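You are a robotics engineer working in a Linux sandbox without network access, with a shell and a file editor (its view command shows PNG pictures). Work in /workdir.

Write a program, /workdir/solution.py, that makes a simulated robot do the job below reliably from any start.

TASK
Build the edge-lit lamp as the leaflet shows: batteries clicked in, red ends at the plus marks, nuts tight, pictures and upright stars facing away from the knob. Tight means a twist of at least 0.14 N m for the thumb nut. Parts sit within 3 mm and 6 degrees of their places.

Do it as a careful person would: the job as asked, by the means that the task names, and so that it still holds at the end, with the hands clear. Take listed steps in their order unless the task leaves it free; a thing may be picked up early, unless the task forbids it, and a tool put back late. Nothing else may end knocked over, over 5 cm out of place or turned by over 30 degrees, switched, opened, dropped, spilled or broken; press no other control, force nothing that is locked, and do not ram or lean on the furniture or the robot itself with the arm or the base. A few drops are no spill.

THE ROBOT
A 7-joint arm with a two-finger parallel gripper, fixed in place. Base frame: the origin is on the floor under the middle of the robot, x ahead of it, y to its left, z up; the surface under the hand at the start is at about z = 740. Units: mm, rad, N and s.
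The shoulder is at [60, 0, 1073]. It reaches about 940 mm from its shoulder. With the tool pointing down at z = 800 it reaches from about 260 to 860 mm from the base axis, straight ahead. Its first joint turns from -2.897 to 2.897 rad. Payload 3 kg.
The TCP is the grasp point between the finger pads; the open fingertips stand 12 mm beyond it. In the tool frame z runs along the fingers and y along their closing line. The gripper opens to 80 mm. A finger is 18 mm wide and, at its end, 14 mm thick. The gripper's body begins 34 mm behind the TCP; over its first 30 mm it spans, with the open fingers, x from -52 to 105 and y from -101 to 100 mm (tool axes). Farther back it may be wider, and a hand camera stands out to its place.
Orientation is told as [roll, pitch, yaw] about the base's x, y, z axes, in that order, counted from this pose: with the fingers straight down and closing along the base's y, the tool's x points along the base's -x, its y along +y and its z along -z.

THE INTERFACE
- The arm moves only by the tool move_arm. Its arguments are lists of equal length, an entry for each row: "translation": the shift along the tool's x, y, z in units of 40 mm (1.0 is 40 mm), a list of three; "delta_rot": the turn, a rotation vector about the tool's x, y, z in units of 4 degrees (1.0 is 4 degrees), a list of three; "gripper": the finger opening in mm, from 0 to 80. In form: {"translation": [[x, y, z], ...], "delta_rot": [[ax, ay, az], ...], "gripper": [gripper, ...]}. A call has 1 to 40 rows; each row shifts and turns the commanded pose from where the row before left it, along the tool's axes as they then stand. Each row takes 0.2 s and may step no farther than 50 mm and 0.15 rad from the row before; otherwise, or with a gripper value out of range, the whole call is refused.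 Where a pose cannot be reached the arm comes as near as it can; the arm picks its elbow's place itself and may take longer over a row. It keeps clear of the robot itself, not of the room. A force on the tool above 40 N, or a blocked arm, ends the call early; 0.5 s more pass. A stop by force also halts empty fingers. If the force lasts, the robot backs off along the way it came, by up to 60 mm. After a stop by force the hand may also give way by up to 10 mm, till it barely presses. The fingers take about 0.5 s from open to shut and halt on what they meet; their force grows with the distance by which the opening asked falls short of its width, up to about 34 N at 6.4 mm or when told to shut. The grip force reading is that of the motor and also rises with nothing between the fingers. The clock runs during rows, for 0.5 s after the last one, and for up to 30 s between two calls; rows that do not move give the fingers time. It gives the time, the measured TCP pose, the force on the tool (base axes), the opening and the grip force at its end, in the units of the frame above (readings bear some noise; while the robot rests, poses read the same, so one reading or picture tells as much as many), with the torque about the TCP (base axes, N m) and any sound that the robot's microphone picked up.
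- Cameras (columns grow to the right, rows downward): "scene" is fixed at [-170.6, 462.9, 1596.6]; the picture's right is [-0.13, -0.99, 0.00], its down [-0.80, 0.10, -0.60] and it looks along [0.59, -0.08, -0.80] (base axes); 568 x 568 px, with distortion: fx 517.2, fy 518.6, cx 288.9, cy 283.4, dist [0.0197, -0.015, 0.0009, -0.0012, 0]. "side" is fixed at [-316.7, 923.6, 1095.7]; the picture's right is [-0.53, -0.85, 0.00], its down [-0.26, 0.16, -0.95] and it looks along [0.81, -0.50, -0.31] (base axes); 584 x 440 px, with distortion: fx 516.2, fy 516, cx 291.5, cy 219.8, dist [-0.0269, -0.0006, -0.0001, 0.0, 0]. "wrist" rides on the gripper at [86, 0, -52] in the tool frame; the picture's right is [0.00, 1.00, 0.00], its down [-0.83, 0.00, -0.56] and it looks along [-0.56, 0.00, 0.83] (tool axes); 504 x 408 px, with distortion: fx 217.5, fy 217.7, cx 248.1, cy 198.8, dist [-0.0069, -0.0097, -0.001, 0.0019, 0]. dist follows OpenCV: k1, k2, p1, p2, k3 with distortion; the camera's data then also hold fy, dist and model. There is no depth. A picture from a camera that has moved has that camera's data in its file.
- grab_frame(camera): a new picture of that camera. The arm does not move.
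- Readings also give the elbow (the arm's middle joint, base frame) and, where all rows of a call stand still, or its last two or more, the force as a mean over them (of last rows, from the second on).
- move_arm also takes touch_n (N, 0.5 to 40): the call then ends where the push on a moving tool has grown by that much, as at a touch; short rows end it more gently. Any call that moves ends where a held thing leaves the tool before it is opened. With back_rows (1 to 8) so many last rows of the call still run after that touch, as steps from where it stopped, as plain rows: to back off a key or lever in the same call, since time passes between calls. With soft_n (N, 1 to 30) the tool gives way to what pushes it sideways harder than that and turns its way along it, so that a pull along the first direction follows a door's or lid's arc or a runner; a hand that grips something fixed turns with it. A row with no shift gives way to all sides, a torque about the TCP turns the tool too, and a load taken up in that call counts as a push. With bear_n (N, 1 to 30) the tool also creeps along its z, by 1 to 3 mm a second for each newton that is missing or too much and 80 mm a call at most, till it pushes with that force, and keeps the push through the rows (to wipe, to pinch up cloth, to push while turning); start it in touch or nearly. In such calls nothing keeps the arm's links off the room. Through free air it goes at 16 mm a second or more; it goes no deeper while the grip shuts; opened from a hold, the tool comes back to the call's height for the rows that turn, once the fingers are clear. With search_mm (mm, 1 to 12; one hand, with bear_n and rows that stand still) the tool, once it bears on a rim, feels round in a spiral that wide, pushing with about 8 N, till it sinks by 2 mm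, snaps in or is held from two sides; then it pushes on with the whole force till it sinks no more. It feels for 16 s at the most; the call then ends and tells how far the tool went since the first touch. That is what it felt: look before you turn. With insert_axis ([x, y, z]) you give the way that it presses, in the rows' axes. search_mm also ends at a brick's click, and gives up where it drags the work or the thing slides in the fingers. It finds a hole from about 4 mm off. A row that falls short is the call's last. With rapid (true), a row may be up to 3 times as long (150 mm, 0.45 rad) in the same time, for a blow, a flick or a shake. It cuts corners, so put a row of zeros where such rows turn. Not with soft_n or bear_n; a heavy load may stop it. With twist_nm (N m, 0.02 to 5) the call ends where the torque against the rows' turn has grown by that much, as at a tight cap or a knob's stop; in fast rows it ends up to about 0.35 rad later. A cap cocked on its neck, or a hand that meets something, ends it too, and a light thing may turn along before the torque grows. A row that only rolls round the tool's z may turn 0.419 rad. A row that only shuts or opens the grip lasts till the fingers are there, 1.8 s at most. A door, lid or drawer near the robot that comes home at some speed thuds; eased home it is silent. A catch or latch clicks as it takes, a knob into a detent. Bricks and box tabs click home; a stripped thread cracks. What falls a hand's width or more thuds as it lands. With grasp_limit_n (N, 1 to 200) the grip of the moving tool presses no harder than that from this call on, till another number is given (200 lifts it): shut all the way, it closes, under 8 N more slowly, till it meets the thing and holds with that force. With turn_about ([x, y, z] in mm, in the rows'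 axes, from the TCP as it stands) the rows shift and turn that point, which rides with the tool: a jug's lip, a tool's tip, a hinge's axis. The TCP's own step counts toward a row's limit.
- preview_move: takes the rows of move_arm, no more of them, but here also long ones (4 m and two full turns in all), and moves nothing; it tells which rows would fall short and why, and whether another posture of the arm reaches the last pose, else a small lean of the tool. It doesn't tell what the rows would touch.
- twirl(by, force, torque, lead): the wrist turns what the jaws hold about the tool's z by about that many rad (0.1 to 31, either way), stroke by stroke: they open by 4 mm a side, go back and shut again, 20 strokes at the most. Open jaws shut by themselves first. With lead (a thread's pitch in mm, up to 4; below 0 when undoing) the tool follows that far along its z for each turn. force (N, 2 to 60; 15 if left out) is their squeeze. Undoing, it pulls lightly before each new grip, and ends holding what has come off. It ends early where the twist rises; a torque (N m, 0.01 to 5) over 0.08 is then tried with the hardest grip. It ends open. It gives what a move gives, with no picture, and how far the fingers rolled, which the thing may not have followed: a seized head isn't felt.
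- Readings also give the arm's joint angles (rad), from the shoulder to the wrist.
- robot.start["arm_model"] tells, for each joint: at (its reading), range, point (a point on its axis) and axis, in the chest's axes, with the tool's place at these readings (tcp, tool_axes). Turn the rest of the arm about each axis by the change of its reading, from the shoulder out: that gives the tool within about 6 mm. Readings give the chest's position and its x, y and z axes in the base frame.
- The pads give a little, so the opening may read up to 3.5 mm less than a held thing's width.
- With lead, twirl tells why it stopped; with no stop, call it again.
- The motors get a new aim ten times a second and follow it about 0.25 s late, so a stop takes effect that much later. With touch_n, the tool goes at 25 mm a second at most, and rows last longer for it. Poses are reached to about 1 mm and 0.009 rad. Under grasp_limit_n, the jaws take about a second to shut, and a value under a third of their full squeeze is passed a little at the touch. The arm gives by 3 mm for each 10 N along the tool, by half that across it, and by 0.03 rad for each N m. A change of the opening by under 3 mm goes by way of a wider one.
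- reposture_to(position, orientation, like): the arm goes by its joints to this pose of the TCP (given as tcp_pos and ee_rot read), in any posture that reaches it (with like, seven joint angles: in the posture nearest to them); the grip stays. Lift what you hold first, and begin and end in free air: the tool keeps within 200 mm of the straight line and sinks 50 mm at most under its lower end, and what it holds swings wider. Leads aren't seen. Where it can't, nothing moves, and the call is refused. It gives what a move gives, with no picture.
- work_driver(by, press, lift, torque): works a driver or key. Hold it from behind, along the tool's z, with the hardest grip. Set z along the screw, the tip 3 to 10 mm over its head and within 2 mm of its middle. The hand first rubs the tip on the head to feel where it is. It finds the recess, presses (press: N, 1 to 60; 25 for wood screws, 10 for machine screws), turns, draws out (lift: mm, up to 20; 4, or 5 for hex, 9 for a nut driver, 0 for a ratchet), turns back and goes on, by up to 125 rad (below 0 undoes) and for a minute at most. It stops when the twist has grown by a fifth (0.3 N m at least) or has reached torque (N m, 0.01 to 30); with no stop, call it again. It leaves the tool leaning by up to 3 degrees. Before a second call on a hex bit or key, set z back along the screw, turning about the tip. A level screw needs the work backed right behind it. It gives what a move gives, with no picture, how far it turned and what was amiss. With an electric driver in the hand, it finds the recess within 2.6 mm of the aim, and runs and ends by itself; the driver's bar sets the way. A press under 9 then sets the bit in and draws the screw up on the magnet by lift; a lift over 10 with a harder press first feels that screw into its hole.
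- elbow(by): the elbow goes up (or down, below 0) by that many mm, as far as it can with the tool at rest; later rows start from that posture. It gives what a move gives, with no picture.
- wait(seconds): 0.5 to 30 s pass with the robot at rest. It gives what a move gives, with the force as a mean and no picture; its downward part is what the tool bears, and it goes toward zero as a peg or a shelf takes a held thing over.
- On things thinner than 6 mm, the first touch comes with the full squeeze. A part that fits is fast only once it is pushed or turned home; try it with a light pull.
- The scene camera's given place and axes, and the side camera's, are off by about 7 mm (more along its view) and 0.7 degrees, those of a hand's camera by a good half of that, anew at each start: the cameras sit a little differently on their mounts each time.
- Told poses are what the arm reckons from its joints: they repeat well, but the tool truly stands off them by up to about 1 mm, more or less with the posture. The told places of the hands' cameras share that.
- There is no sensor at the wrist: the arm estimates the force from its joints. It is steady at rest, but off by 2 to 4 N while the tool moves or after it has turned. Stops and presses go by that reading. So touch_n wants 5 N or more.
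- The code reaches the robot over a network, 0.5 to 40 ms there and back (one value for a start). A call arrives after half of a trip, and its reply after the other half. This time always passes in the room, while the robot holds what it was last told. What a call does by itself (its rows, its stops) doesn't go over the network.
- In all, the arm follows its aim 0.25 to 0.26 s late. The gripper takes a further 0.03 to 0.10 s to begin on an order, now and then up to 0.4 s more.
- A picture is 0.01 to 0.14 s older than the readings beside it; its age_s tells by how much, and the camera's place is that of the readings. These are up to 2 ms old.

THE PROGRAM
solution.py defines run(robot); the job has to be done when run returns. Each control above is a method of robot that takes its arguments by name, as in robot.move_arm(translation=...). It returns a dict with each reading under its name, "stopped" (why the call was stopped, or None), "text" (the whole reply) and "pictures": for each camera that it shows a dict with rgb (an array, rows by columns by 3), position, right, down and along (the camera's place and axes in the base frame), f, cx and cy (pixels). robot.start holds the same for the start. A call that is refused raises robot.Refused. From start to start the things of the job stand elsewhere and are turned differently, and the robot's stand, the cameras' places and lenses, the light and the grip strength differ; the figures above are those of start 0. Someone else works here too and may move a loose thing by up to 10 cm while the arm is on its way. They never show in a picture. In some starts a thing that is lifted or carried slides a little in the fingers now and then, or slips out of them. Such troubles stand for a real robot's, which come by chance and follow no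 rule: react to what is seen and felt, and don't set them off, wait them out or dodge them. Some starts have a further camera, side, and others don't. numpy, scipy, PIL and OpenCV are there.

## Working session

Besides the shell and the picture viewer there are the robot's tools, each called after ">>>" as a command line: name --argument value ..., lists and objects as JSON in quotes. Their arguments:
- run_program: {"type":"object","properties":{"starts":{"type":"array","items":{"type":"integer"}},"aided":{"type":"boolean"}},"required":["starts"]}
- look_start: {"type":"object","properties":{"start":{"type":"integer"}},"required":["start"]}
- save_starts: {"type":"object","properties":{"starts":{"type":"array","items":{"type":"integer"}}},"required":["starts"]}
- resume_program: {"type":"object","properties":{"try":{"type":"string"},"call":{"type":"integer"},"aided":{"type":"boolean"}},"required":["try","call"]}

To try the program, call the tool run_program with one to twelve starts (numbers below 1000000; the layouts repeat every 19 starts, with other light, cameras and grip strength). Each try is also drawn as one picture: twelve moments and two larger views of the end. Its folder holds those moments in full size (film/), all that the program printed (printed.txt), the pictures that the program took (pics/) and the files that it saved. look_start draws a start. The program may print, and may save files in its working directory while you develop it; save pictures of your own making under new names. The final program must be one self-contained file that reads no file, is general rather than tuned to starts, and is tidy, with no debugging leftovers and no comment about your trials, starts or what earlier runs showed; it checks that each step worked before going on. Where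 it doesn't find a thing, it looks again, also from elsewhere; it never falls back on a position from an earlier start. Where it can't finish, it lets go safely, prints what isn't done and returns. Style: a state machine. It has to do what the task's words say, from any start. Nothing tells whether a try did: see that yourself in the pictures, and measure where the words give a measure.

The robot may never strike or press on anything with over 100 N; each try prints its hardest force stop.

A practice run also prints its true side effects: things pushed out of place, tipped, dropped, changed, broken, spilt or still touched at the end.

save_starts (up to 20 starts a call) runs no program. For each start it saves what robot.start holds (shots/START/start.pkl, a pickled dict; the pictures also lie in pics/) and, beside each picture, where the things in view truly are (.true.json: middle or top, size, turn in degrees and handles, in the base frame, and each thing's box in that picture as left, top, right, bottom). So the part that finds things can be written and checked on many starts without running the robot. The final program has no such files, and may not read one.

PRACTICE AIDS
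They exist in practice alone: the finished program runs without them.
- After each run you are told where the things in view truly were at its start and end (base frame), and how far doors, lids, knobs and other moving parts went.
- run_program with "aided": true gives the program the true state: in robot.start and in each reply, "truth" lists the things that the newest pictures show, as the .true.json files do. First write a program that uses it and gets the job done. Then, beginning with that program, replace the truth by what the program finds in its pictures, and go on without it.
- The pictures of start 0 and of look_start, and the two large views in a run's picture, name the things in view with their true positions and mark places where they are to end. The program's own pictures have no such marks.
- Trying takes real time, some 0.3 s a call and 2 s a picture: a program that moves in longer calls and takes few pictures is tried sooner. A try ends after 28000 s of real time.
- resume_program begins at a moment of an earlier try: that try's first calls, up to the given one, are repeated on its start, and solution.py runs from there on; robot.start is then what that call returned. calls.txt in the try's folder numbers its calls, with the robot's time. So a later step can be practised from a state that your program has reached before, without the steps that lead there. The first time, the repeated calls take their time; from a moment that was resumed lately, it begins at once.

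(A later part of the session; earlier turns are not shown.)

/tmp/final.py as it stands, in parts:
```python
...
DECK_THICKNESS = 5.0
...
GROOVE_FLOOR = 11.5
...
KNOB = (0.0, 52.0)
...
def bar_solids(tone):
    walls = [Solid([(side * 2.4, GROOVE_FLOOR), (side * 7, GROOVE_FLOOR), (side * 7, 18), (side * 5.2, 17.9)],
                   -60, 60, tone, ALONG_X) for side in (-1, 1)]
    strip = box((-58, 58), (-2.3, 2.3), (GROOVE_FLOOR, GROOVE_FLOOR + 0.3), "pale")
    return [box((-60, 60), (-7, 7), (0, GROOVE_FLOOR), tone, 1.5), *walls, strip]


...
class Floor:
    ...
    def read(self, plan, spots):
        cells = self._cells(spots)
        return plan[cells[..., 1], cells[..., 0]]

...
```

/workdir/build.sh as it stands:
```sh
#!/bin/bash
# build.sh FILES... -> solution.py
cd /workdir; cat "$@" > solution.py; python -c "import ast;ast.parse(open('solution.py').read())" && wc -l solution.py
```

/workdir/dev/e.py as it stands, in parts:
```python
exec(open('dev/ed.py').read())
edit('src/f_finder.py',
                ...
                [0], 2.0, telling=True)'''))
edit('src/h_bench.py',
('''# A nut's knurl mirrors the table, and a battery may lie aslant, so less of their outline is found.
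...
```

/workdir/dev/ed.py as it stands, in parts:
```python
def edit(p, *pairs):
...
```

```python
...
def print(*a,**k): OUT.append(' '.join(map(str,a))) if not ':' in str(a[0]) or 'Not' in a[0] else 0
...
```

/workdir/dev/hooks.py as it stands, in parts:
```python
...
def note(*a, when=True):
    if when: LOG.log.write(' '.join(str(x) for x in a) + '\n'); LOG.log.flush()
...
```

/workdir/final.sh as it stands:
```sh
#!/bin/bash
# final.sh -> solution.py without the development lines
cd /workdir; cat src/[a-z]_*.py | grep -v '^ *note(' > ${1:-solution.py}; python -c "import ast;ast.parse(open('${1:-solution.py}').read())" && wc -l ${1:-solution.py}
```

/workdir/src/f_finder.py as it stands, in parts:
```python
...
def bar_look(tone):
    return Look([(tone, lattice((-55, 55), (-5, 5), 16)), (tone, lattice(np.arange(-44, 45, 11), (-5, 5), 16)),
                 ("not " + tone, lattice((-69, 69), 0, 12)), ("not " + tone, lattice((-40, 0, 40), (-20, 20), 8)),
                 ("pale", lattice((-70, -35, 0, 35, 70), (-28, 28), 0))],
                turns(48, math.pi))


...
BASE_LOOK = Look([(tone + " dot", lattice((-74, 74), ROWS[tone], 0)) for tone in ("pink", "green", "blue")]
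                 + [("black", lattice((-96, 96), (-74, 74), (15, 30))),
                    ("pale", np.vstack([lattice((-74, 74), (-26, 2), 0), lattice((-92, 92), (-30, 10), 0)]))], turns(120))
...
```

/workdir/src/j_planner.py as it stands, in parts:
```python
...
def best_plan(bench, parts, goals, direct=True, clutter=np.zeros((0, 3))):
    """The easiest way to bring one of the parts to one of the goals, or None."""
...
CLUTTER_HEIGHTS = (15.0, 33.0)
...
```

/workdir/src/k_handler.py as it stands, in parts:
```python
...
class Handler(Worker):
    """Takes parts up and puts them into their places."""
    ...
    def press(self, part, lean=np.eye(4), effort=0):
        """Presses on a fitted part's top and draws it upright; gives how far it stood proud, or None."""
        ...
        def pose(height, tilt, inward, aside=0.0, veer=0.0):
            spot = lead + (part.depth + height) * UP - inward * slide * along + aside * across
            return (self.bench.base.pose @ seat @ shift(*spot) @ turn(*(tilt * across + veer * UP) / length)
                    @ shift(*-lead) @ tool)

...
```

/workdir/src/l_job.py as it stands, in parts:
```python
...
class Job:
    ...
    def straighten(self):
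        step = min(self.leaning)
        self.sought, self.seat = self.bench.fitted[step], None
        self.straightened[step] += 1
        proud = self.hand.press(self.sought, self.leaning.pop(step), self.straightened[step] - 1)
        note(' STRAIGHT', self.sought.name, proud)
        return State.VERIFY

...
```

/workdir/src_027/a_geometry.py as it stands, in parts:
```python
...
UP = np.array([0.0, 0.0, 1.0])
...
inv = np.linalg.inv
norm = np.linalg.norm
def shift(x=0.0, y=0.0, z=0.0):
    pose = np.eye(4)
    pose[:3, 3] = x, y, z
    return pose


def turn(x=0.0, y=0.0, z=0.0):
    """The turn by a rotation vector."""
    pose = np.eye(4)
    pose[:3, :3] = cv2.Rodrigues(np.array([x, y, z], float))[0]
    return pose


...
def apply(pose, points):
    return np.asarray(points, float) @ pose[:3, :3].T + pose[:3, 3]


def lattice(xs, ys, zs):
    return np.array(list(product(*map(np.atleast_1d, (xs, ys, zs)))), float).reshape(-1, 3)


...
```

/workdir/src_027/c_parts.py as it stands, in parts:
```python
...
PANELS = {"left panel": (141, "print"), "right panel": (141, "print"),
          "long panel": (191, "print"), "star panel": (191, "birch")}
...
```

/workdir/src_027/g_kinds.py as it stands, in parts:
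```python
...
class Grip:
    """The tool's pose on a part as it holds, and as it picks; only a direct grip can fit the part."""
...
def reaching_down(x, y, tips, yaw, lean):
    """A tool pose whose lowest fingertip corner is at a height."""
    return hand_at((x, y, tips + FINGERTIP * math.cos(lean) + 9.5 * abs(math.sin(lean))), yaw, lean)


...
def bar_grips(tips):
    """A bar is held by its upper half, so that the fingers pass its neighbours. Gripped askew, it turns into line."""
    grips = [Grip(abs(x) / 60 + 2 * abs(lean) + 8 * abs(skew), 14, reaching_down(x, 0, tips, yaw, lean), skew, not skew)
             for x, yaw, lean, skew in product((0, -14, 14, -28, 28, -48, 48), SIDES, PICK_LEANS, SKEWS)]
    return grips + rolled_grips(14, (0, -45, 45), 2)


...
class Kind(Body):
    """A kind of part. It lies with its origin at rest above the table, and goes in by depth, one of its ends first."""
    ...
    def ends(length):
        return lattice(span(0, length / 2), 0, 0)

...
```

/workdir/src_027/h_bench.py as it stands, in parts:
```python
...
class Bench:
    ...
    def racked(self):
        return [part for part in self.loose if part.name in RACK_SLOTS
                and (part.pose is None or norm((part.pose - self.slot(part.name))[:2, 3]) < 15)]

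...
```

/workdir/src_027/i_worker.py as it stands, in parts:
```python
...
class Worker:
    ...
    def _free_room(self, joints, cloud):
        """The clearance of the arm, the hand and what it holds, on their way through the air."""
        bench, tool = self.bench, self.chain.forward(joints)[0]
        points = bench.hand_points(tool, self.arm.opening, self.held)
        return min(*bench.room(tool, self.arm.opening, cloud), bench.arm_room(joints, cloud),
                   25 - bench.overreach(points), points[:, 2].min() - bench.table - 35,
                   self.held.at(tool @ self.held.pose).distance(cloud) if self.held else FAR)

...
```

```bash
cd /workdir; ./final.sh /tmp/final.py; awk 'length>120{print FILENAME":"FNR": "length}' /tmp/final.py | wc -l; for f in src/*.py; do grep -v '^ *note(' $f | awk -v f=$f 'length>120{print f": "$0}'; done | sed 's/src\///' ; cat > dev/unused.py <<'EOF'
import ast,re,sys,collections
s=open('/tmp/final.py').read(); t=ast.parse(s)
words=collections.Counter(re.findall(r'[A-Za-z_]\w*',s))
print('once:',[w for w in {n.name for n in ast.walk(t) if isinstance(n,(ast.FunctionDef,ast.ClassDef))}|{n.id for n in ast.walk(t) if isinstance(n,ast.Name)}|{n.attr for n in ast.walk(t) if isinstance(n,ast.Attribute) and isinstance(n.ctx,ast.Store)}|{a.asname or a.name for n in ast.walk(t) if isinstance(n,(ast.Import,ast.ImportFrom)) for a in n.names} if words[w]==1])
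for f in ast.walk(t):
    if isinstance(f,ast.FunctionDef):
        st={n.id for n in ast.walk(f) if isinstance(n,ast.Name) and isinstance(n.ctx,ast.Store)}|{a.arg for a in f.args.args}
        ld={n.id for n in ast.walk(f) if isinstance(n,ast.Name) and isinstance(n.ctx,ast.Load)}
        u=st-ld-{'_','self'}
        if u: print(f.name,u)
EOF
python dev/unused.py
```

```text
2332 /tmp/final.py
14
b_solids.py:         twin.normals, twin.tangents, twin.faces = (v @ pose[:3, :3].T for v in (self.normals, self.tangents, self.faces))
f_finder.py:                     ("pale", np.vstack([lattice((-74, 74), (-26, 2), 0), lattice((-92, 92), (-30, 10), 0)]))], turns(120))
g_kinds.py:         self.pick = shift(*tips + (width / 2 + 19) * abs(roll) * UP) @ turn(z=skew) @ turn(x=roll) @ shift(*-tips) @ hold
g_kinds.py:         Grip(abs(x) / 60 + 2 * abs(lean) + 8 * abs(skew), size, reaching_down(x, 0, tips, yaw + side, lean), skew, False)
g_kinds.py:     return [Grip(2 * abs(lean) + 1 - math.cos(yaw + math.pi / 2), 28, reaching_down(*KNOB, DECK_THICKNESS + 2, yaw, lean))
g_kinds.py:         bar = Kind(f"{tone} bar", bar_solids(tone), bar_grips(8 if tone == "pink" else 10), 5.8, either_way, ends(120), bar_look(tone))
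g_kinds.py:         kinds.append(Kind(f"{tone} pane", pane_solids(tone), pane_grips(tone), DECK_TOP - GROOVE_FLOOR, one_way, ends(116)))
g_kinds.py: RELEASES = {"blue bar": (shift(0, -0.55, 1.4) @ turn(x=-0.2), 2.5), "green bar": (shift(0, 0.55, 1.4) @ turn(x=0.2), 2.5),
h_bench.py:             if body and body.pose is not None and (np.abs(apply(inv(body.pose), point)) < body.corners.max(0))[:2].all():
i_worker.py:         return min(self._free_room(joints, cloud) for joints in np.linspace(start, end, 3 + int(np.abs(end - start).max() / 0.07)))
i_worker.py:         matches = BASE_LOOK.matches(view, base.pose[2, 3], lambda points: norm(points - base.pose[:3, 3], axis=1) < 240, 2)
j_planner.py:         return np.vstack([np.c_[rims.real, rims.imag, np.full(len(rims), self.bench.table + z)] for z in CLUTTER_HEIGHTS])
k_handler.py:         tops = [apply(part.pose, part.corners)[:, 2].max() for part in bench.racked() if body in (bench.rack, *bench.racked())]
l_job.py:         self.plan = best_plan(bench, parts, [bench.base.pose @ seat @ parts[0].release @ flip for flip in parts[0].flips])
once: ['choose', 'straighten', 'survey', 'park', 'place_base', 'regrip_nut', 'pull_rack', 'reversed', 'Exception', 'recover', 'return_rack', 'super', 'give_up', 'property', 'verify', 'right_part', 'finish', 'pull_deck']
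straighten {'proud'}
```

```bash
cd /workdir; cat src/a_geometry.py src/b_solids.py; cat src/f_finder.py
```

```text
"""Builds the edge-lit lamp in the leaflet's order, guided by the wrist camera and by touch.

Lengths are in mm and angles in rad. Poses are 4 x 4 matrices. In the lamp's own frame x runs
to the right as seen from the front, y towards the batteries, and z up from the base plate.
"""
import copy
import math
from collections import Counter
from enum import Enum, auto
from functools import lru_cache
from itertools import islice, product

import cv2
import numpy as np
from scipy.sparse import coo_matrix, csgraph
from scipy.spatial import cKDTree

cv2.setNumThreads(1)

# ---------------------------------------------------------------------------- geometry

UP = np.array([0.0, 0.0, 1.0])
FINGERS_DOWN = np.diag([-1.0, 1.0, -1.0, 1.0])
inv = np.linalg.inv
norm = np.linalg.norm


def shift(x=0.0, y=0.0, z=0.0):
    pose = np.eye(4)
    pose[:3, 3] = x, y, z
    return pose


def turn(x=0.0, y=0.0, z=0.0):
    """The turn by a rotation vector."""
    pose = np.eye(4)
    pose[:3, :3] = cv2.Rodrigues(np.array([x, y, z], float))[0]
    return pose


def flat(x, y, z, yaw):
    """A level pose."""
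    return shift(x, y, z) @ turn(z=yaw)


def nudge(six):
    return shift(*six[:3]) @ turn(*six[3:])


def offset(a, b):
    """The shift and rotation vector that lead from pose a to pose b, in a's axes."""
    step = inv(a) @ b
    return np.r_[step[:3, 3], cv2.Rodrigues(step[:3, :3])[0].ravel()]


def apply(pose, points):
    return np.asarray(points, float) @ pose[:3, :3].T + pose[:3, 3]


def lattice(xs, ys, zs):
    return np.array(list(product(*map(np.atleast_1d, (xs, ys, zs)))), float).reshape(-1, 3)


def in_plan(points):
    """Points seen from above, as complex numbers."""
    return np.asarray(points)[..., :2] @ [1, 1j]


def yaw_of(pose):
    return math.atan2(-pose[0, 1], pose[1, 1])


def wrap(angle):
    return (angle + math.pi) % (2 * math.pi) - math.pi


def unit(vector):
    return vector / np.maximum(norm(vector, axis=-1, keepdims=True), 1e-9)


def raised(pose, height):
    return shift(z=height) @ pose


def hand_at(point, yaw, lean=0.0):
    """A tool pose with the camera looking towards yaw; a positive lean points the fingers that way too."""
    return flat(*point, yaw) @ turn(y=-lean) @ FINGERS_DOWN


def least_squares(misfit, sigma, start=None, rounds=4, spread=0.3):
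    """Robust Gauss-Newton fit of parameters that are expected within sigma of zero."""
    x = np.zeros(len(sigma)) if start is None else start.copy()
    steps = np.minimum(sigma, 1e-3)
    for _ in range(rounds):
        error = misfit(x)
        slope = np.stack([(misfit(x + step * axis) - error) / step
                          for step, axis in zip(steps, np.eye(len(x)))], 1)
        scale = max(spread, 1.5 * np.median(np.abs(error)))
        weight = 0.25 / (scale ** 2 + error ** 2) * scale ** 2 / (scale ** 2 + 0.1 * error ** 2)
        normal = slope.T @ (slope * weight[:, None]) + np.diag(sigma ** -2.0)
        x -= np.linalg.solve(normal, slope.T @ (weight * error) + x / sigma ** 2)
    return x, np.sqrt(np.diag(inv(normal)))


# ---------------------------------------------------------------------------- solid models

FAR = 40.0
# Colours relative to the table's, as red, green, blue.
TONES = {
    "pale": (1.0, 1.0, 1.0), "print": (0.45, 0.3, 0.22), "black": (0.15, 0.15, 0.15),
    "green": (0.15, 0.6, 0.33), "pink": (0.8, 0.3, 0.52), "blue": (0.17, 0.35, 0.72),
    "red": (0.8, 0.2, 0.17), "navy": (0.17, 0.2, 0.3), "wood": (0.55, 0.36, 0.23),
    "birch": (1.0, 0.97, 0.82), "brass": (0.65, 0.46, 0.08), "slot": (0.15, 0.1, 0.07),
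    "grey": (0.3, 0.32, 0.35), "steel": (0.7, 0.7, 0.72), "unknown": (math.nan,) * 3,
}


class Solid:
    """A convex prism: an outline in x and y, drawn along z and then placed."""

    def __init__(self, outline, low, high, tone, place=np.eye(4), spacing=2.5):
        outline = cv2.convexHull(np.array(outline, np.float32))[:, 0].astype(float)
        count = len(outline)
        sides = unit(np.roll(outline, -1, 0) - outline) @ [[0, -1, 0], [1, 0, 0]]
        bottom, top = (np.c_[outline, np.full(count, z)] for z in (low, high))
        self.shade, self.tone = tone, np.array(TONES[tone])
        self.corners = apply(place, np.vstack([bottom, top]))
        self.normals = np.vstack([sides, -UP, UP]) @ place[:3, :3].T
        self.levels = (self.corners @ self.normals.T).max(0)
        points, tangents, faces = [], [], []
        for i in range(count):
            j = (i + 1) % count
            for a, b, pair in ((i, j, (i, count)), (count + i, count + j, (i, count + 1)), (j, count + j, (i, j))):
                line = self.corners[b] - self.corners[a]
                n = max(1, round(norm(line) / spacing)) if norm(line) > 0.5 else 0
                points += [self.corners[a] + line * (k + 0.5) / n for k in range(n)]
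                tangents += [unit(line)] * n
                faces += [self.normals[list(pair)]] * n
        self.points, self.tangents, self.faces = np.array(points), np.array(tangents), np.array(faces)
        cap = apply(place, lattice(*(np.arange(a + 8, b - 6, 8) for a, b in zip(outline.min(0), outline.max(0))), high))
        self.cap = cap[self.distances(cap) < 0.01]

    def depths(self, eye, rays):
        """How far along each ray the solid is met; infinite for a miss."""
        towards = rays @ self.normals.T
        with np.errstate(divide="ignore", invalid="ignore"):
            reach = (self.levels - self.normals @ eye) / towards
        enter = np.where(towards < 0, reach, 0.0).max(1)
        leave = np.where(towards >= 0, reach, np.inf).min(1)
        return np.where(enter < leave, enter, np.inf)

    def placed(self, pose):
        twin = copy.copy(self)
        twin.corners, twin.points, twin.cap = (apply(pose, p) for p in (self.corners, self.points, self.cap))
        twin.normals, twin.tangents, twin.faces = (v @ pose[:3, :3].T for v in (self.normals, self.tangents, self.faces))
        twin.levels = self.levels + twin.normals @ pose[:3, 3]
        return twin

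    def distances(self, points):
        """A lower bound of each point's distance from the solid."""
        return (points @ self.normals.T - self.levels).max(1)


ALONG_X = np.array([[0, 0, 1, 0], [1, 0, 0, 0], [0, 1, 0, 0], [0, 0, 0, 1.0]])
ALONG_Y = np.array([[1, 0, 0, 0], [0, 0, -1, 0], [0, 1, 0, 0], [0, 0, 0, 1.0]])


def box(xs, ys, zs, tone, spacing=2.5):
    return Solid(list(product(xs, ys)), min(zs), max(zs), tone, spacing=spacing)


def disc(x, y, radius, zs, tone, place=np.eye(4), sides=24):
    angles = np.arange(sides) * 2 * math.pi / sides
    return Solid(np.c_[x + radius * np.cos(angles), y + radius * np.sin(angles)], *zs, tone, place)


def span(middle, half):
    return middle - half, middle + half


class Body:
    """A rigid thing made of solids, at a pose; the pose is None while it is not known."""

    # A part that can topple has several postures; each but the upright one names the next on the way to upright.
    postures, better = (), None

    def __init__(self, name, solids, pose=None):
        self.name, self.solids, self.pose = name, solids, pose
        self.corners = np.vstack([solid.corners for solid in solids])
        points = np.vstack([self.corners] + [part for solid in solids for part in (solid.points, solid.cap)])
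        self.points = points[np.unique(np.floor(points / 3), axis=0, return_index=True)[1]]

    def distance(self, points):
        """How near the points come to the body."""
        local = apply(inv(self.pose), points)
        local = local[((local > self.corners.min(0) - FAR) & (local < self.corners.max(0) + FAR)).all(1)]
        return min(solid.distances(local).min(initial=FAR) for solid in self.solids)

    def apart(self, others, distance):
        return all(norm((self.pose - other.pose)[:2, 3]) > distance for other in others)

    def at(self, pose):
        twin = copy.copy(self)
        twin.pose = pose
        return twin


# ---------------------------------------------------------------------------- finding and measuring

RESTING = np.array([10, 10, 0.7, 0.004, 0.004, 0.15])


def ring(x, y, z, radius, count=8):
    angles = np.arange(count) * 2 * math.pi / count
    return np.c_[x + radius * np.cos(angles), y + radius * np.sin(angles), np.full(count, z)]


def frame(x, y, z):
    """Points along the four sides of a rectangle."""
    steps = np.array([-0.7, 0, 0.7])
    return np.vstack([lattice((-x, x), steps * y, z), lattice(steps * x, (-y, y), z)])


class Look:
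    """How a thing looks from afar: groups of points with the shade that each group should show.

    A telling look is proof enough where a gleam or a tilt spoils the outline.
    """

    def __init__(self, marks, yaws, step=3.0, telling=False):
        self.marks, self.yaws, self.step, self.telling = marks, np.asarray(yaws, float), step, telling

    def matches(self, view, height, within, most):
        """The best few level poses at a height, each with a score up to 1."""
        shade, (anchor, *_) = self.marks[0]
        rows, columns = np.nonzero((view.likeness(shade) > 0.5) & view.clear)
        seeds = view.ground(np.c_[columns, rows], height + anchor[2])
        seeds = np.unique(np.round(seeds[within(seeds), :2] / self.step), axis=0) * self.step
        seeds = seeds[::len(seeds) // 4000 + 1]
        yaws = np.tile(self.yaws, len(seeds))
        spots = np.repeat(in_plan(seeds), len(self.yaws)) - np.exp(1j * yaws) * complex(*anchor[:2])
        scores = np.ones(len(spots))
        for shade, points in self.marks:
            plan = spots[:, None] + np.exp(1j * yaws)[:, None] * in_plan(points)
            heights = np.broadcast_to(height + points[:, 2], plan.shape)
            share = view.probe(shade, np.stack([plan.real, plan.imag, heights], -1)).mean(1)
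            keep = share > 0.45
            spots, yaws, scores = spots[keep], yaws[keep], (scores * share ** (1 / len(self.marks)))[keep]
        found = []
        while len(spots) and len(found) < most:
            best = scores.argmax()
            near = np.abs(spots - spots[best]) < 16
            alike = near & (scores > scores[best] - 0.02) & (np.abs(wrap(yaws - yaws[best])) < 0.6)
            spot, yaw = spots[alike].mean(), yaws[best] + wrap(yaws[alike] - yaws[best]).mean()
            found.append((scores[best], flat(spot.real, spot.imag, height, yaw)))
            spots, yaws, scores = spots[~near], yaws[~near], scores[~near]
        return found


def turns(count, whole=2 * math.pi):
    return np.arange(count) * whole / count


def bar_look(tone):
    return Look([(tone, lattice((-55, 55), (-5, 5), 16)), (tone, lattice(np.arange(-44, 45, 11), (-5, 5), 16)),
                 ("not " + tone, lattice((-69, 69), 0, 12)), ("not " + tone, lattice((-40, 0, 40), (-20, 20), 8)),
                 ("pale", lattice((-70, -35, 0, 35, 70), (-28, 28), 0))],
                turns(48, math.pi))


def rack_look(with_panels):
    def slot(name, xs, zs):
        return lattice(xs, RACK_SLOTS[name], zs)

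    return Look([
        ("pink", slot("pink pane", (24, 0, 45), (88, 78))), ("green", slot("green pane", range(-50, 51, 20), (40, 50))),
        ("blue", slot("blue pane", range(-45, 31, 15), (118, 136))),
        ("not green", slot("green pane", (-66, 66), (40, 52))), ("not blue", slot("blue pane", (-66, 66), (105, 115))),
        ("not blue", slot("blue pane", (-30, 0), 162)),
    ] + [("print", np.vstack([slot("left panel", (-62, 0, 62), 26), slot("right panel", (-62, 0, 62), 26),
                              slot("long panel", (-88, 0, 88), 26)]))] * with_panels, turns(90), 4.0)


BASE_LOOK = Look([(tone + " dot", lattice((-74, 74), ROWS[tone], 0)) for tone in ("pink", "green", "blue")]
                 + [("black", lattice((-96, 96), (-74, 74), (15, 30))),
                    ("pale", np.vstack([lattice((-74, 74), (-26, 2), 0), lattice((-92, 92), (-30, 10), 0)]))], turns(120))
DECK_LOOK = Look([("black", np.vstack([(*KNOB, 26), ring(*KNOB, 26, 9, 3)])), ("wood", lattice((-45, 45), 52, 5)),
                  ("wood", frame(106, 81, 5)), ("not wood", frame(122, 97, 5))], turns(90))
BATTERY_LOOK = Look([("red", lattice((17, 20), 0, 2)), ("navy", lattice((-20, -12, -4, 5), 0, 2)),
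                     ("not navy", np.vstack([lattice((-12, 0), (-14, 14), 0), (-33, 0, 0)])),
                     ("not red", np.vstack([lattice(18, (-14, 14), 0), (32, 0, 0), (0, 0, 2)]))], turns(36), 2.0)
NUT_LOOK = Look([("brass", np.vstack([(0, 0, 12), ring(0, 0, 12, 7)])), ("not brass", ring(0, 0, 9, 19))],
                [0], 2.0, telling=True)
NUT_FACE = np.vstack([(0, 0, 14), ring(0, 0, 14, 2.2), ring(0, 0, 14, 4.5)])
MAT_LOOK = Look([("grey", np.vstack([(0, 0, 3), frame(26, 37, 3)])), ("pale", frame(39, 50, 0))], turns(36, math.pi))


def measure(body, views, others, sigma=RESTING, reaches=(6, 3, 2), pivot=None):
    """Fits a body's pose to the edges in the views; sigma holds about the pivot, by default the body's origin.

    Gives the pose, the share of the outline that was seen where it belongs, and the fit's uncertainty.
    A seventh unknown takes up the blur that makes a whole outline look fatter or thinner.
    """
    pivot = body.pose if pivot is None else pivot
    rest, change = inv(pivot) @ body.pose, np.zeros(7)
    cameras = [inv(view.pose) @ pivot for view in views]
    for reach in reaches:
        edges = [Edges(view, body.at(pivot @ nudge(change[:6]) @ rest), others, reach) for view in views]
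        if sum(len(found.points) for found in edges) < 8:
            return body.pose, 0.0, sigma

        def misfit(seven):
            pose = nudge(seven[:6]) @ rest
            return np.concatenate([found.misfit(camera @ pose) for found, camera in zip(edges, cameras)]) + seven[6]

        change, doubt = least_squares(misfit, np.r_[sigma, 0.15], change)
    share = (np.abs(misfit(change)) < 0.8).sum() / sum(found.expected for found in edges)
    return pivot @ nudge(change[:6]) @ rest, share, doubt[:6]


def track(body, view, others, sigma=RESTING):
    """Measures a body that may have shifted by some mm since it was last seen; gives its pose and share."""
    best = measure(body, [view], others, sigma)
    for x, y, yaw in ((0, 0, 0), (0, 4, 0), (0, -4, 0), (4, 0, 0), (-4, 0, 0), (0, 0, 0.04), (0, 0, -0.04)):
        if best[1] > (0.95 if body.name.endswith("bar") else 0.8):
            break
        again = measure(body.at(body.pose @ flat(x, y, 0, yaw)), [view], others, sigma, (12, 6, 3, 2))
        best = again if again[1] > best[1] + 0.05 else best
    return best[:2]


def extent(body, view, others):
    """How many points of a body's outline a view should show."""
    return Edges(view, body, others, 2).expected


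def exposure(body, view, others):
    """The part of a body that lies open in a view, from 0 to 1."""
    points = 0.9 * body.points[::len(body.points) // 200 + 1] + 0.1 * body.points.mean(0)
    pixels = view.project(apply(body.pose, points))
    _, owners = view.tones(pixels, [body, *others])
    return (view.shows(pixels) & np.isin(owners, [id(solid) for solid in body.solids])).mean()


def in_line(view, body, others):
    """Whether the line of sight to a body passes through the middle of one of the others."""
    def way_to(thing):
        return apply(thing.pose, thing.corners.mean(0)) - view.pose[:3, 3]

    return any(norm(np.cross(unit(way_to(body)), way_to(other))) < 16 for other in others)


def upside_down(nut, view, presumed):
    """Whether a standing nut has its bore on top, which shows as a play of light on an otherwise plain face."""
    light = view.colours(view.project(apply(nut.pose, NUT_FACE))).sum(-1)
    return np.ptp(light) > (0.3 if presumed else 0.8) * light.mean()


def coverage(body, view, others):
    """By how many pixels those that show a body's shade where it should show outnumber those that don't."""
    shade, outline = body.solids[0].shade, view.project(apply(body.pose, body.corners))
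    pixels = lattice(*(np.arange(max(low, 0), min(high, size), 1.5) for low, high, size
                       in zip(outline.min(0), outline.max(0), view.clear.shape[::-1])), 0)[:, :2]
    _, owners = view.tones(pixels, [body, *others])
    pixels = pixels[view.shows(pixels) & np.isin(owners, [id(solid) for solid in body.solids if solid.shade == shade])]
    return (2 * view.read(view.likeness(shade), pixels) - 1).sum() * 1.5 ** 2


def recognise(body, view, others, upset):
    """Measures a body, which if upset may lie in any posture; gives it as it lies, its share and the uncertainty."""
    def fit(twin, spin):
        pose, share, doubt = measure(twin.at(body.pose @ turn(z=spin)), [view], others)
        twin = twin.at(flat(*pose[:3, 3], yaw_of(pose)))
        return twin, share, doubt

    def evidence(found):
        twin, share, _ = found
        return ((share - 0.5) * extent(twin, view, others) * (1.0 if twin.lies_like(body) else 0.85)
                + 0.1 * coverage(twin, view, others))

    if not (upset and body.postures):
        return fit(body, 0.0)
    fits = [fit(twin, spin) for twin in body.postures for spin in twin.spins]
    twin, share, doubt = max([fit(body, 0.0)] + [found for found in fits if found[1] > 0.55], key=evidence)
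    if body.name == "nut" and len(twin.spins) == 1:
        upright, _, inverted = body.postures
        twin = (inverted if upside_down(twin, view, body.solids is inverted.solids) else upright).at(twin.pose)
    return twin, share, doubt
```

```bash
cd /workdir; cat > /tmp/e3.py <<'EOF'
exec(open('dev/ed.py').read())
edit('src/a_geometry.py',
('''def in_plan(''','''def turns(count, whole=2 * math.pi):
    """Evenly spread angles."""
    return np.arange(count) * whole / count


def in_plan('''))
edit('src/b_solids.py',
('''        twin.normals, twin.tangents, twin.faces = (v @ pose[:3, :3].T for v in (self.normals, self.tangents, self.faces))
''','''        twin.normals, twin.tangents, twin.faces = (vectors @ pose[:3, :3].T
                                                   for vectors in (self.normals, self.tangents, self.faces))
'''),
('''    angles = np.arange(sides) * 2 * math.pi / sides
''','''    angles = turns(sides)
'''),
(''' "steel": (0.7, 0.7, 0.72),''',''''''))
edit('src/f_finder.py',
('''    angles = np.arange(count) * 2 * math.pi / count
''','''    angles = turns(count)
'''),
('''def turns(count, whole=2 * math.pi):
    return np.arange(count) * whole / count


''',''),
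('''lattice((-92, 92), (-30, 10), 0)]))], turns(120))''','''lattice((-92, 92), (-30, 10), 0)]))],
                 turns(120))'''))
edit('src/g_kinds.py',
('''        self.pick = shift(*tips + (width / 2 + 19) * abs(roll) * UP) @ turn(z=skew) @ turn(x=roll) @ shift(*-tips) @ hold
''','''        lifted = tips + (width / 2 + 19) * abs(roll) * UP
        self.pick = shift(*lifted) @ turn(z=skew) @ turn(x=roll) @ shift(*-tips) @ hold
'''),
('''        Grip(abs(x) / 60 + 2 * abs(lean) + 8 * abs(skew), size, reaching_down(x, 0, tips, yaw + side, lean), skew, False)
''','''        Grip(abs(x) / 60 + 2 * abs(lean) + 8 * abs(skew), size, reaching_down(x, 0, tips, yaw + side, lean),
             skew, direct=False)
'''),
('''    return [Grip(2 * abs(lean) + 1 - math.cos(yaw + math.pi / 2), 28, reaching_down(*KNOB, DECK_THICKNESS + 2, yaw, lean))
''','''    return [Grip(2 * abs(lean) + 1 + math.sin(yaw), 28, reaching_down(*KNOB, DECK_THICKNESS + 2, yaw, lean))
'''),
('''        bar = Kind(f"{tone} bar", bar_solids(tone), bar_grips(8 if tone == "pink" else 10), 5.8, either_way, ends(120), bar_look(tone))
''','''        bar = Kind(f"{tone} bar", bar_solids(tone), bar_grips(8 if tone == "pink" else 10), 5.8, either_way,
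                   ends(120), bar_look(tone))
'''),
('''DECK_TOP - GROOVE_FLOOR, one_way, ends(116)))''','''DECK_TOP - GROOVE_FLOOR, one_way,
                          ends(116)))'''),
('''RELEASES = {"blue bar": (shift(0, -0.55, 1.4) @ turn(x=-0.2), 2.5), "green bar": (shift(0, 0.55, 1.4) @ turn(x=0.2), 2.5),
            "pink pane": (shift(0, 0.6, 13) @ turn(x=0.055), 0.0), "green pane": (shift(0, 0.5, 9) @ turn(x=0.04), 0.0)}
''','''RELEASES = {
    "blue bar": (shift(0, -0.55, 1.4) @ turn(x=-0.2), 2.5), "green bar": (shift(0, 0.55, 1.4) @ turn(x=0.2), 2.5),
    "pink pane": (shift(0, 0.6, 13) @ turn(x=0.055), 0.0), "green pane": (shift(0, 0.5, 9) @ turn(x=0.04), 0.0),
}
'''))
edit('src/h_bench.py',
('''            if body and body.pose is not None and (np.abs(apply(inv(body.pose), point)) < body.corners.max(0))[:2].all():
''','''            known = body and body.pose is not None
            if known and (np.abs(apply(inv(body.pose), point)) < body.corners.max(0))[:2].all():
'''))
edit('src/i_worker.py',
('''        return min(self._free_room(joints, cloud) for joints in np.linspace(start, end, 3 + int(np.abs(end - start).max() / 0.07)))
''','''        way = np.linspace(start, end, 3 + int(np.abs(end - start).max() / 0.07))
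        return min(self._free_room(joints, cloud) for joints in way)
'''),
('''        matches = BASE_LOOK.matches(view, base.pose[2, 3], lambda points: norm(points - base.pose[:3, 3], axis=1) < 240, 2)
''','''        middle = base.pose[:3, 3]
        matches = BASE_LOOK.matches(view, middle[2], lambda points: norm(points - middle, axis=1) < 240, 2)
'''))
edit('src/j_planner.py',
('''        return np.vstack([np.c_[rims.real, rims.imag, np.full(len(rims), self.bench.table + z)] for z in CLUTTER_HEIGHTS])
''','''        return np.vstack([np.c_[rims.real, rims.imag, np.full(len(rims), self.bench.table + height)]
                          for height in CLUTTER_HEIGHTS])
'''))
edit('src/k_handler.py',
('''        tops = [apply(part.pose, part.corners)[:, 2].max() for part in bench.racked() if body in (bench.rack, *bench.racked())]
''','''        sheets = bench.racked() if body in (bench.rack, *bench.racked()) else []
        tops = [apply(sheet.pose, sheet.corners)[:, 2].max() for sheet in sheets]
'''))
edit('src/l_job.py',
('''        self.plan = best_plan(bench, parts, [bench.base.pose @ seat @ parts[0].release @ flip for flip in parts[0].flips])
''','''        goals = [bench.base.pose @ seat @ parts[0].release @ flip for flip in parts[0].flips]
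        self.plan = best_plan(bench, parts, goals)
'''),
('''        proud = self.hand.press(self.sought, self.leaning.pop(step), self.straightened[step] - 1)
        note(' STRAIGHT', self.sought.name, proud)
''','''        self.hand.press(self.sought, self.leaning.pop(step), self.straightened[step] - 1)
        note(' STRAIGHT', self.sought.name)
'''))
EOF
python /tmp/e3.py; grep -c steel src/*.py | grep -v ':0'; ./final.sh /tmp/final.py; awk 'length>120' /tmp/final.py; python dev/unused.py | tail -n +2; python - <<'EOF'
import math
print(1-math.cos(.7+math.pi/2), 1+math.sin(.7))
EOF
```

```text
2347 /tmp/final.py
1.644217687237691 1.644217687237691
```

```bash
cd /workdir; for f in runs/0{16,17,18,19,20,21,22,23,24,25,26,27}_start*/log.txt; do [ -f $f ] && awk -v f=$(echo $f | cut -d/ -f2) '/^STATE/{st=$2} $1 ~ /^[0-9]+$/{n=$1; if($3=="move"||$3=="repo") last=$3} /SETBACK.*slipped/{print f, n, st, last, $3, $4}' $f; done | awk '{printf "%s; ", $0}' | sed 's/_start/:/g'; echo; ls -d runs/0{16,17,18,19,20,21,22,23,24,25,26,27}_start* 2>/dev/null | wc -l
```

```text
016:40 136 PARK repo green bar; 016:40 148 PICK move green bar; 016:41 48 PICK move battery slipped; 016:42 356 PICK move nut slipped; 016:43 48 PICK move pink bar; 016:43 121 PICK move green bar; 019:40 266 PARK repo green bar; 020:57 35 FIT repo pink bar; 020:57 85 PARK move pink bar; 020:57 274 PICK move battery slipped; 020:58 33 PICK move nut slipped; 020:70 301 FIT move nut slipped; 021:63 66 PICK move blue bar; 021:63 307 PICK move nut slipped; 021:65 377 FIT move nut slipped; 025:72 451 FIT repo nut slipped; 025:80 67 PICK move blue bar; 025:80 101 PARK repo blue bar; 025:80 139 PICK move green bar; 025:81 131 PICK move green bar; 025:81 182 PICK move green bar; 027:102 426 PICK move star panel; 027:92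 362 FIT repo nut slipped; 
67
```

```bash
cd /workdir; cat > dev/spoil.py <<'EOF'
_lower = Handler.lower
def _spoilt(self, seat, wider):
    R = np.random.default_rng(int(abs(self.bench.table * 1e4)) * 20 + len(self.bench.fitted))
    if wider == 0 and R.random() < (0.4 if self.held.name in PANELS else 0.07):
        kind, s = R.integers(3), R.choice([-1, 1]); at = inv(self.held.pose)[:3, 3]
        seat = seat @ [shift(*at) @ turn(z=0.07 * s) @ shift(*-at), shift(x=6 * s), shift(y=5 * s)][kind]
        note(' SPOILT', self.held.name, ['yaw', 'x', 'y'][kind], s)
    return _lower(self, seat, wider)
Handler.lower = _spoilt
EOF
./build.sh src/[a-z]_*.py dev/hooks.py dev/spoil.py; timeout 200 python dev/ghost.py 15 7 2>&1 | cut -c1-200; rm -rf src_029; cp -r src src_029
```

```text
2435 solution.py
15/15: park-nut(0.0) park-battery(0.0) park-nut(0.1) base[ -38. -101.    0.] [FIT battery: finger=-1.6] pulldeck rack45[] pink pane(0.6 [ 21. 109.] -0.3) The lamp is built. 20s
7/7: park-nut(0.0) park-nut(0.0) park-nut(0.0) base[   56.    58. -1600.] park-pink bar(8.2) [FIT battery: finger=-1.6] park-battery(2.7) rack130[] park-battery(4.3) pink pane(0.6 [ 21. 109.] -0.3) gr
```

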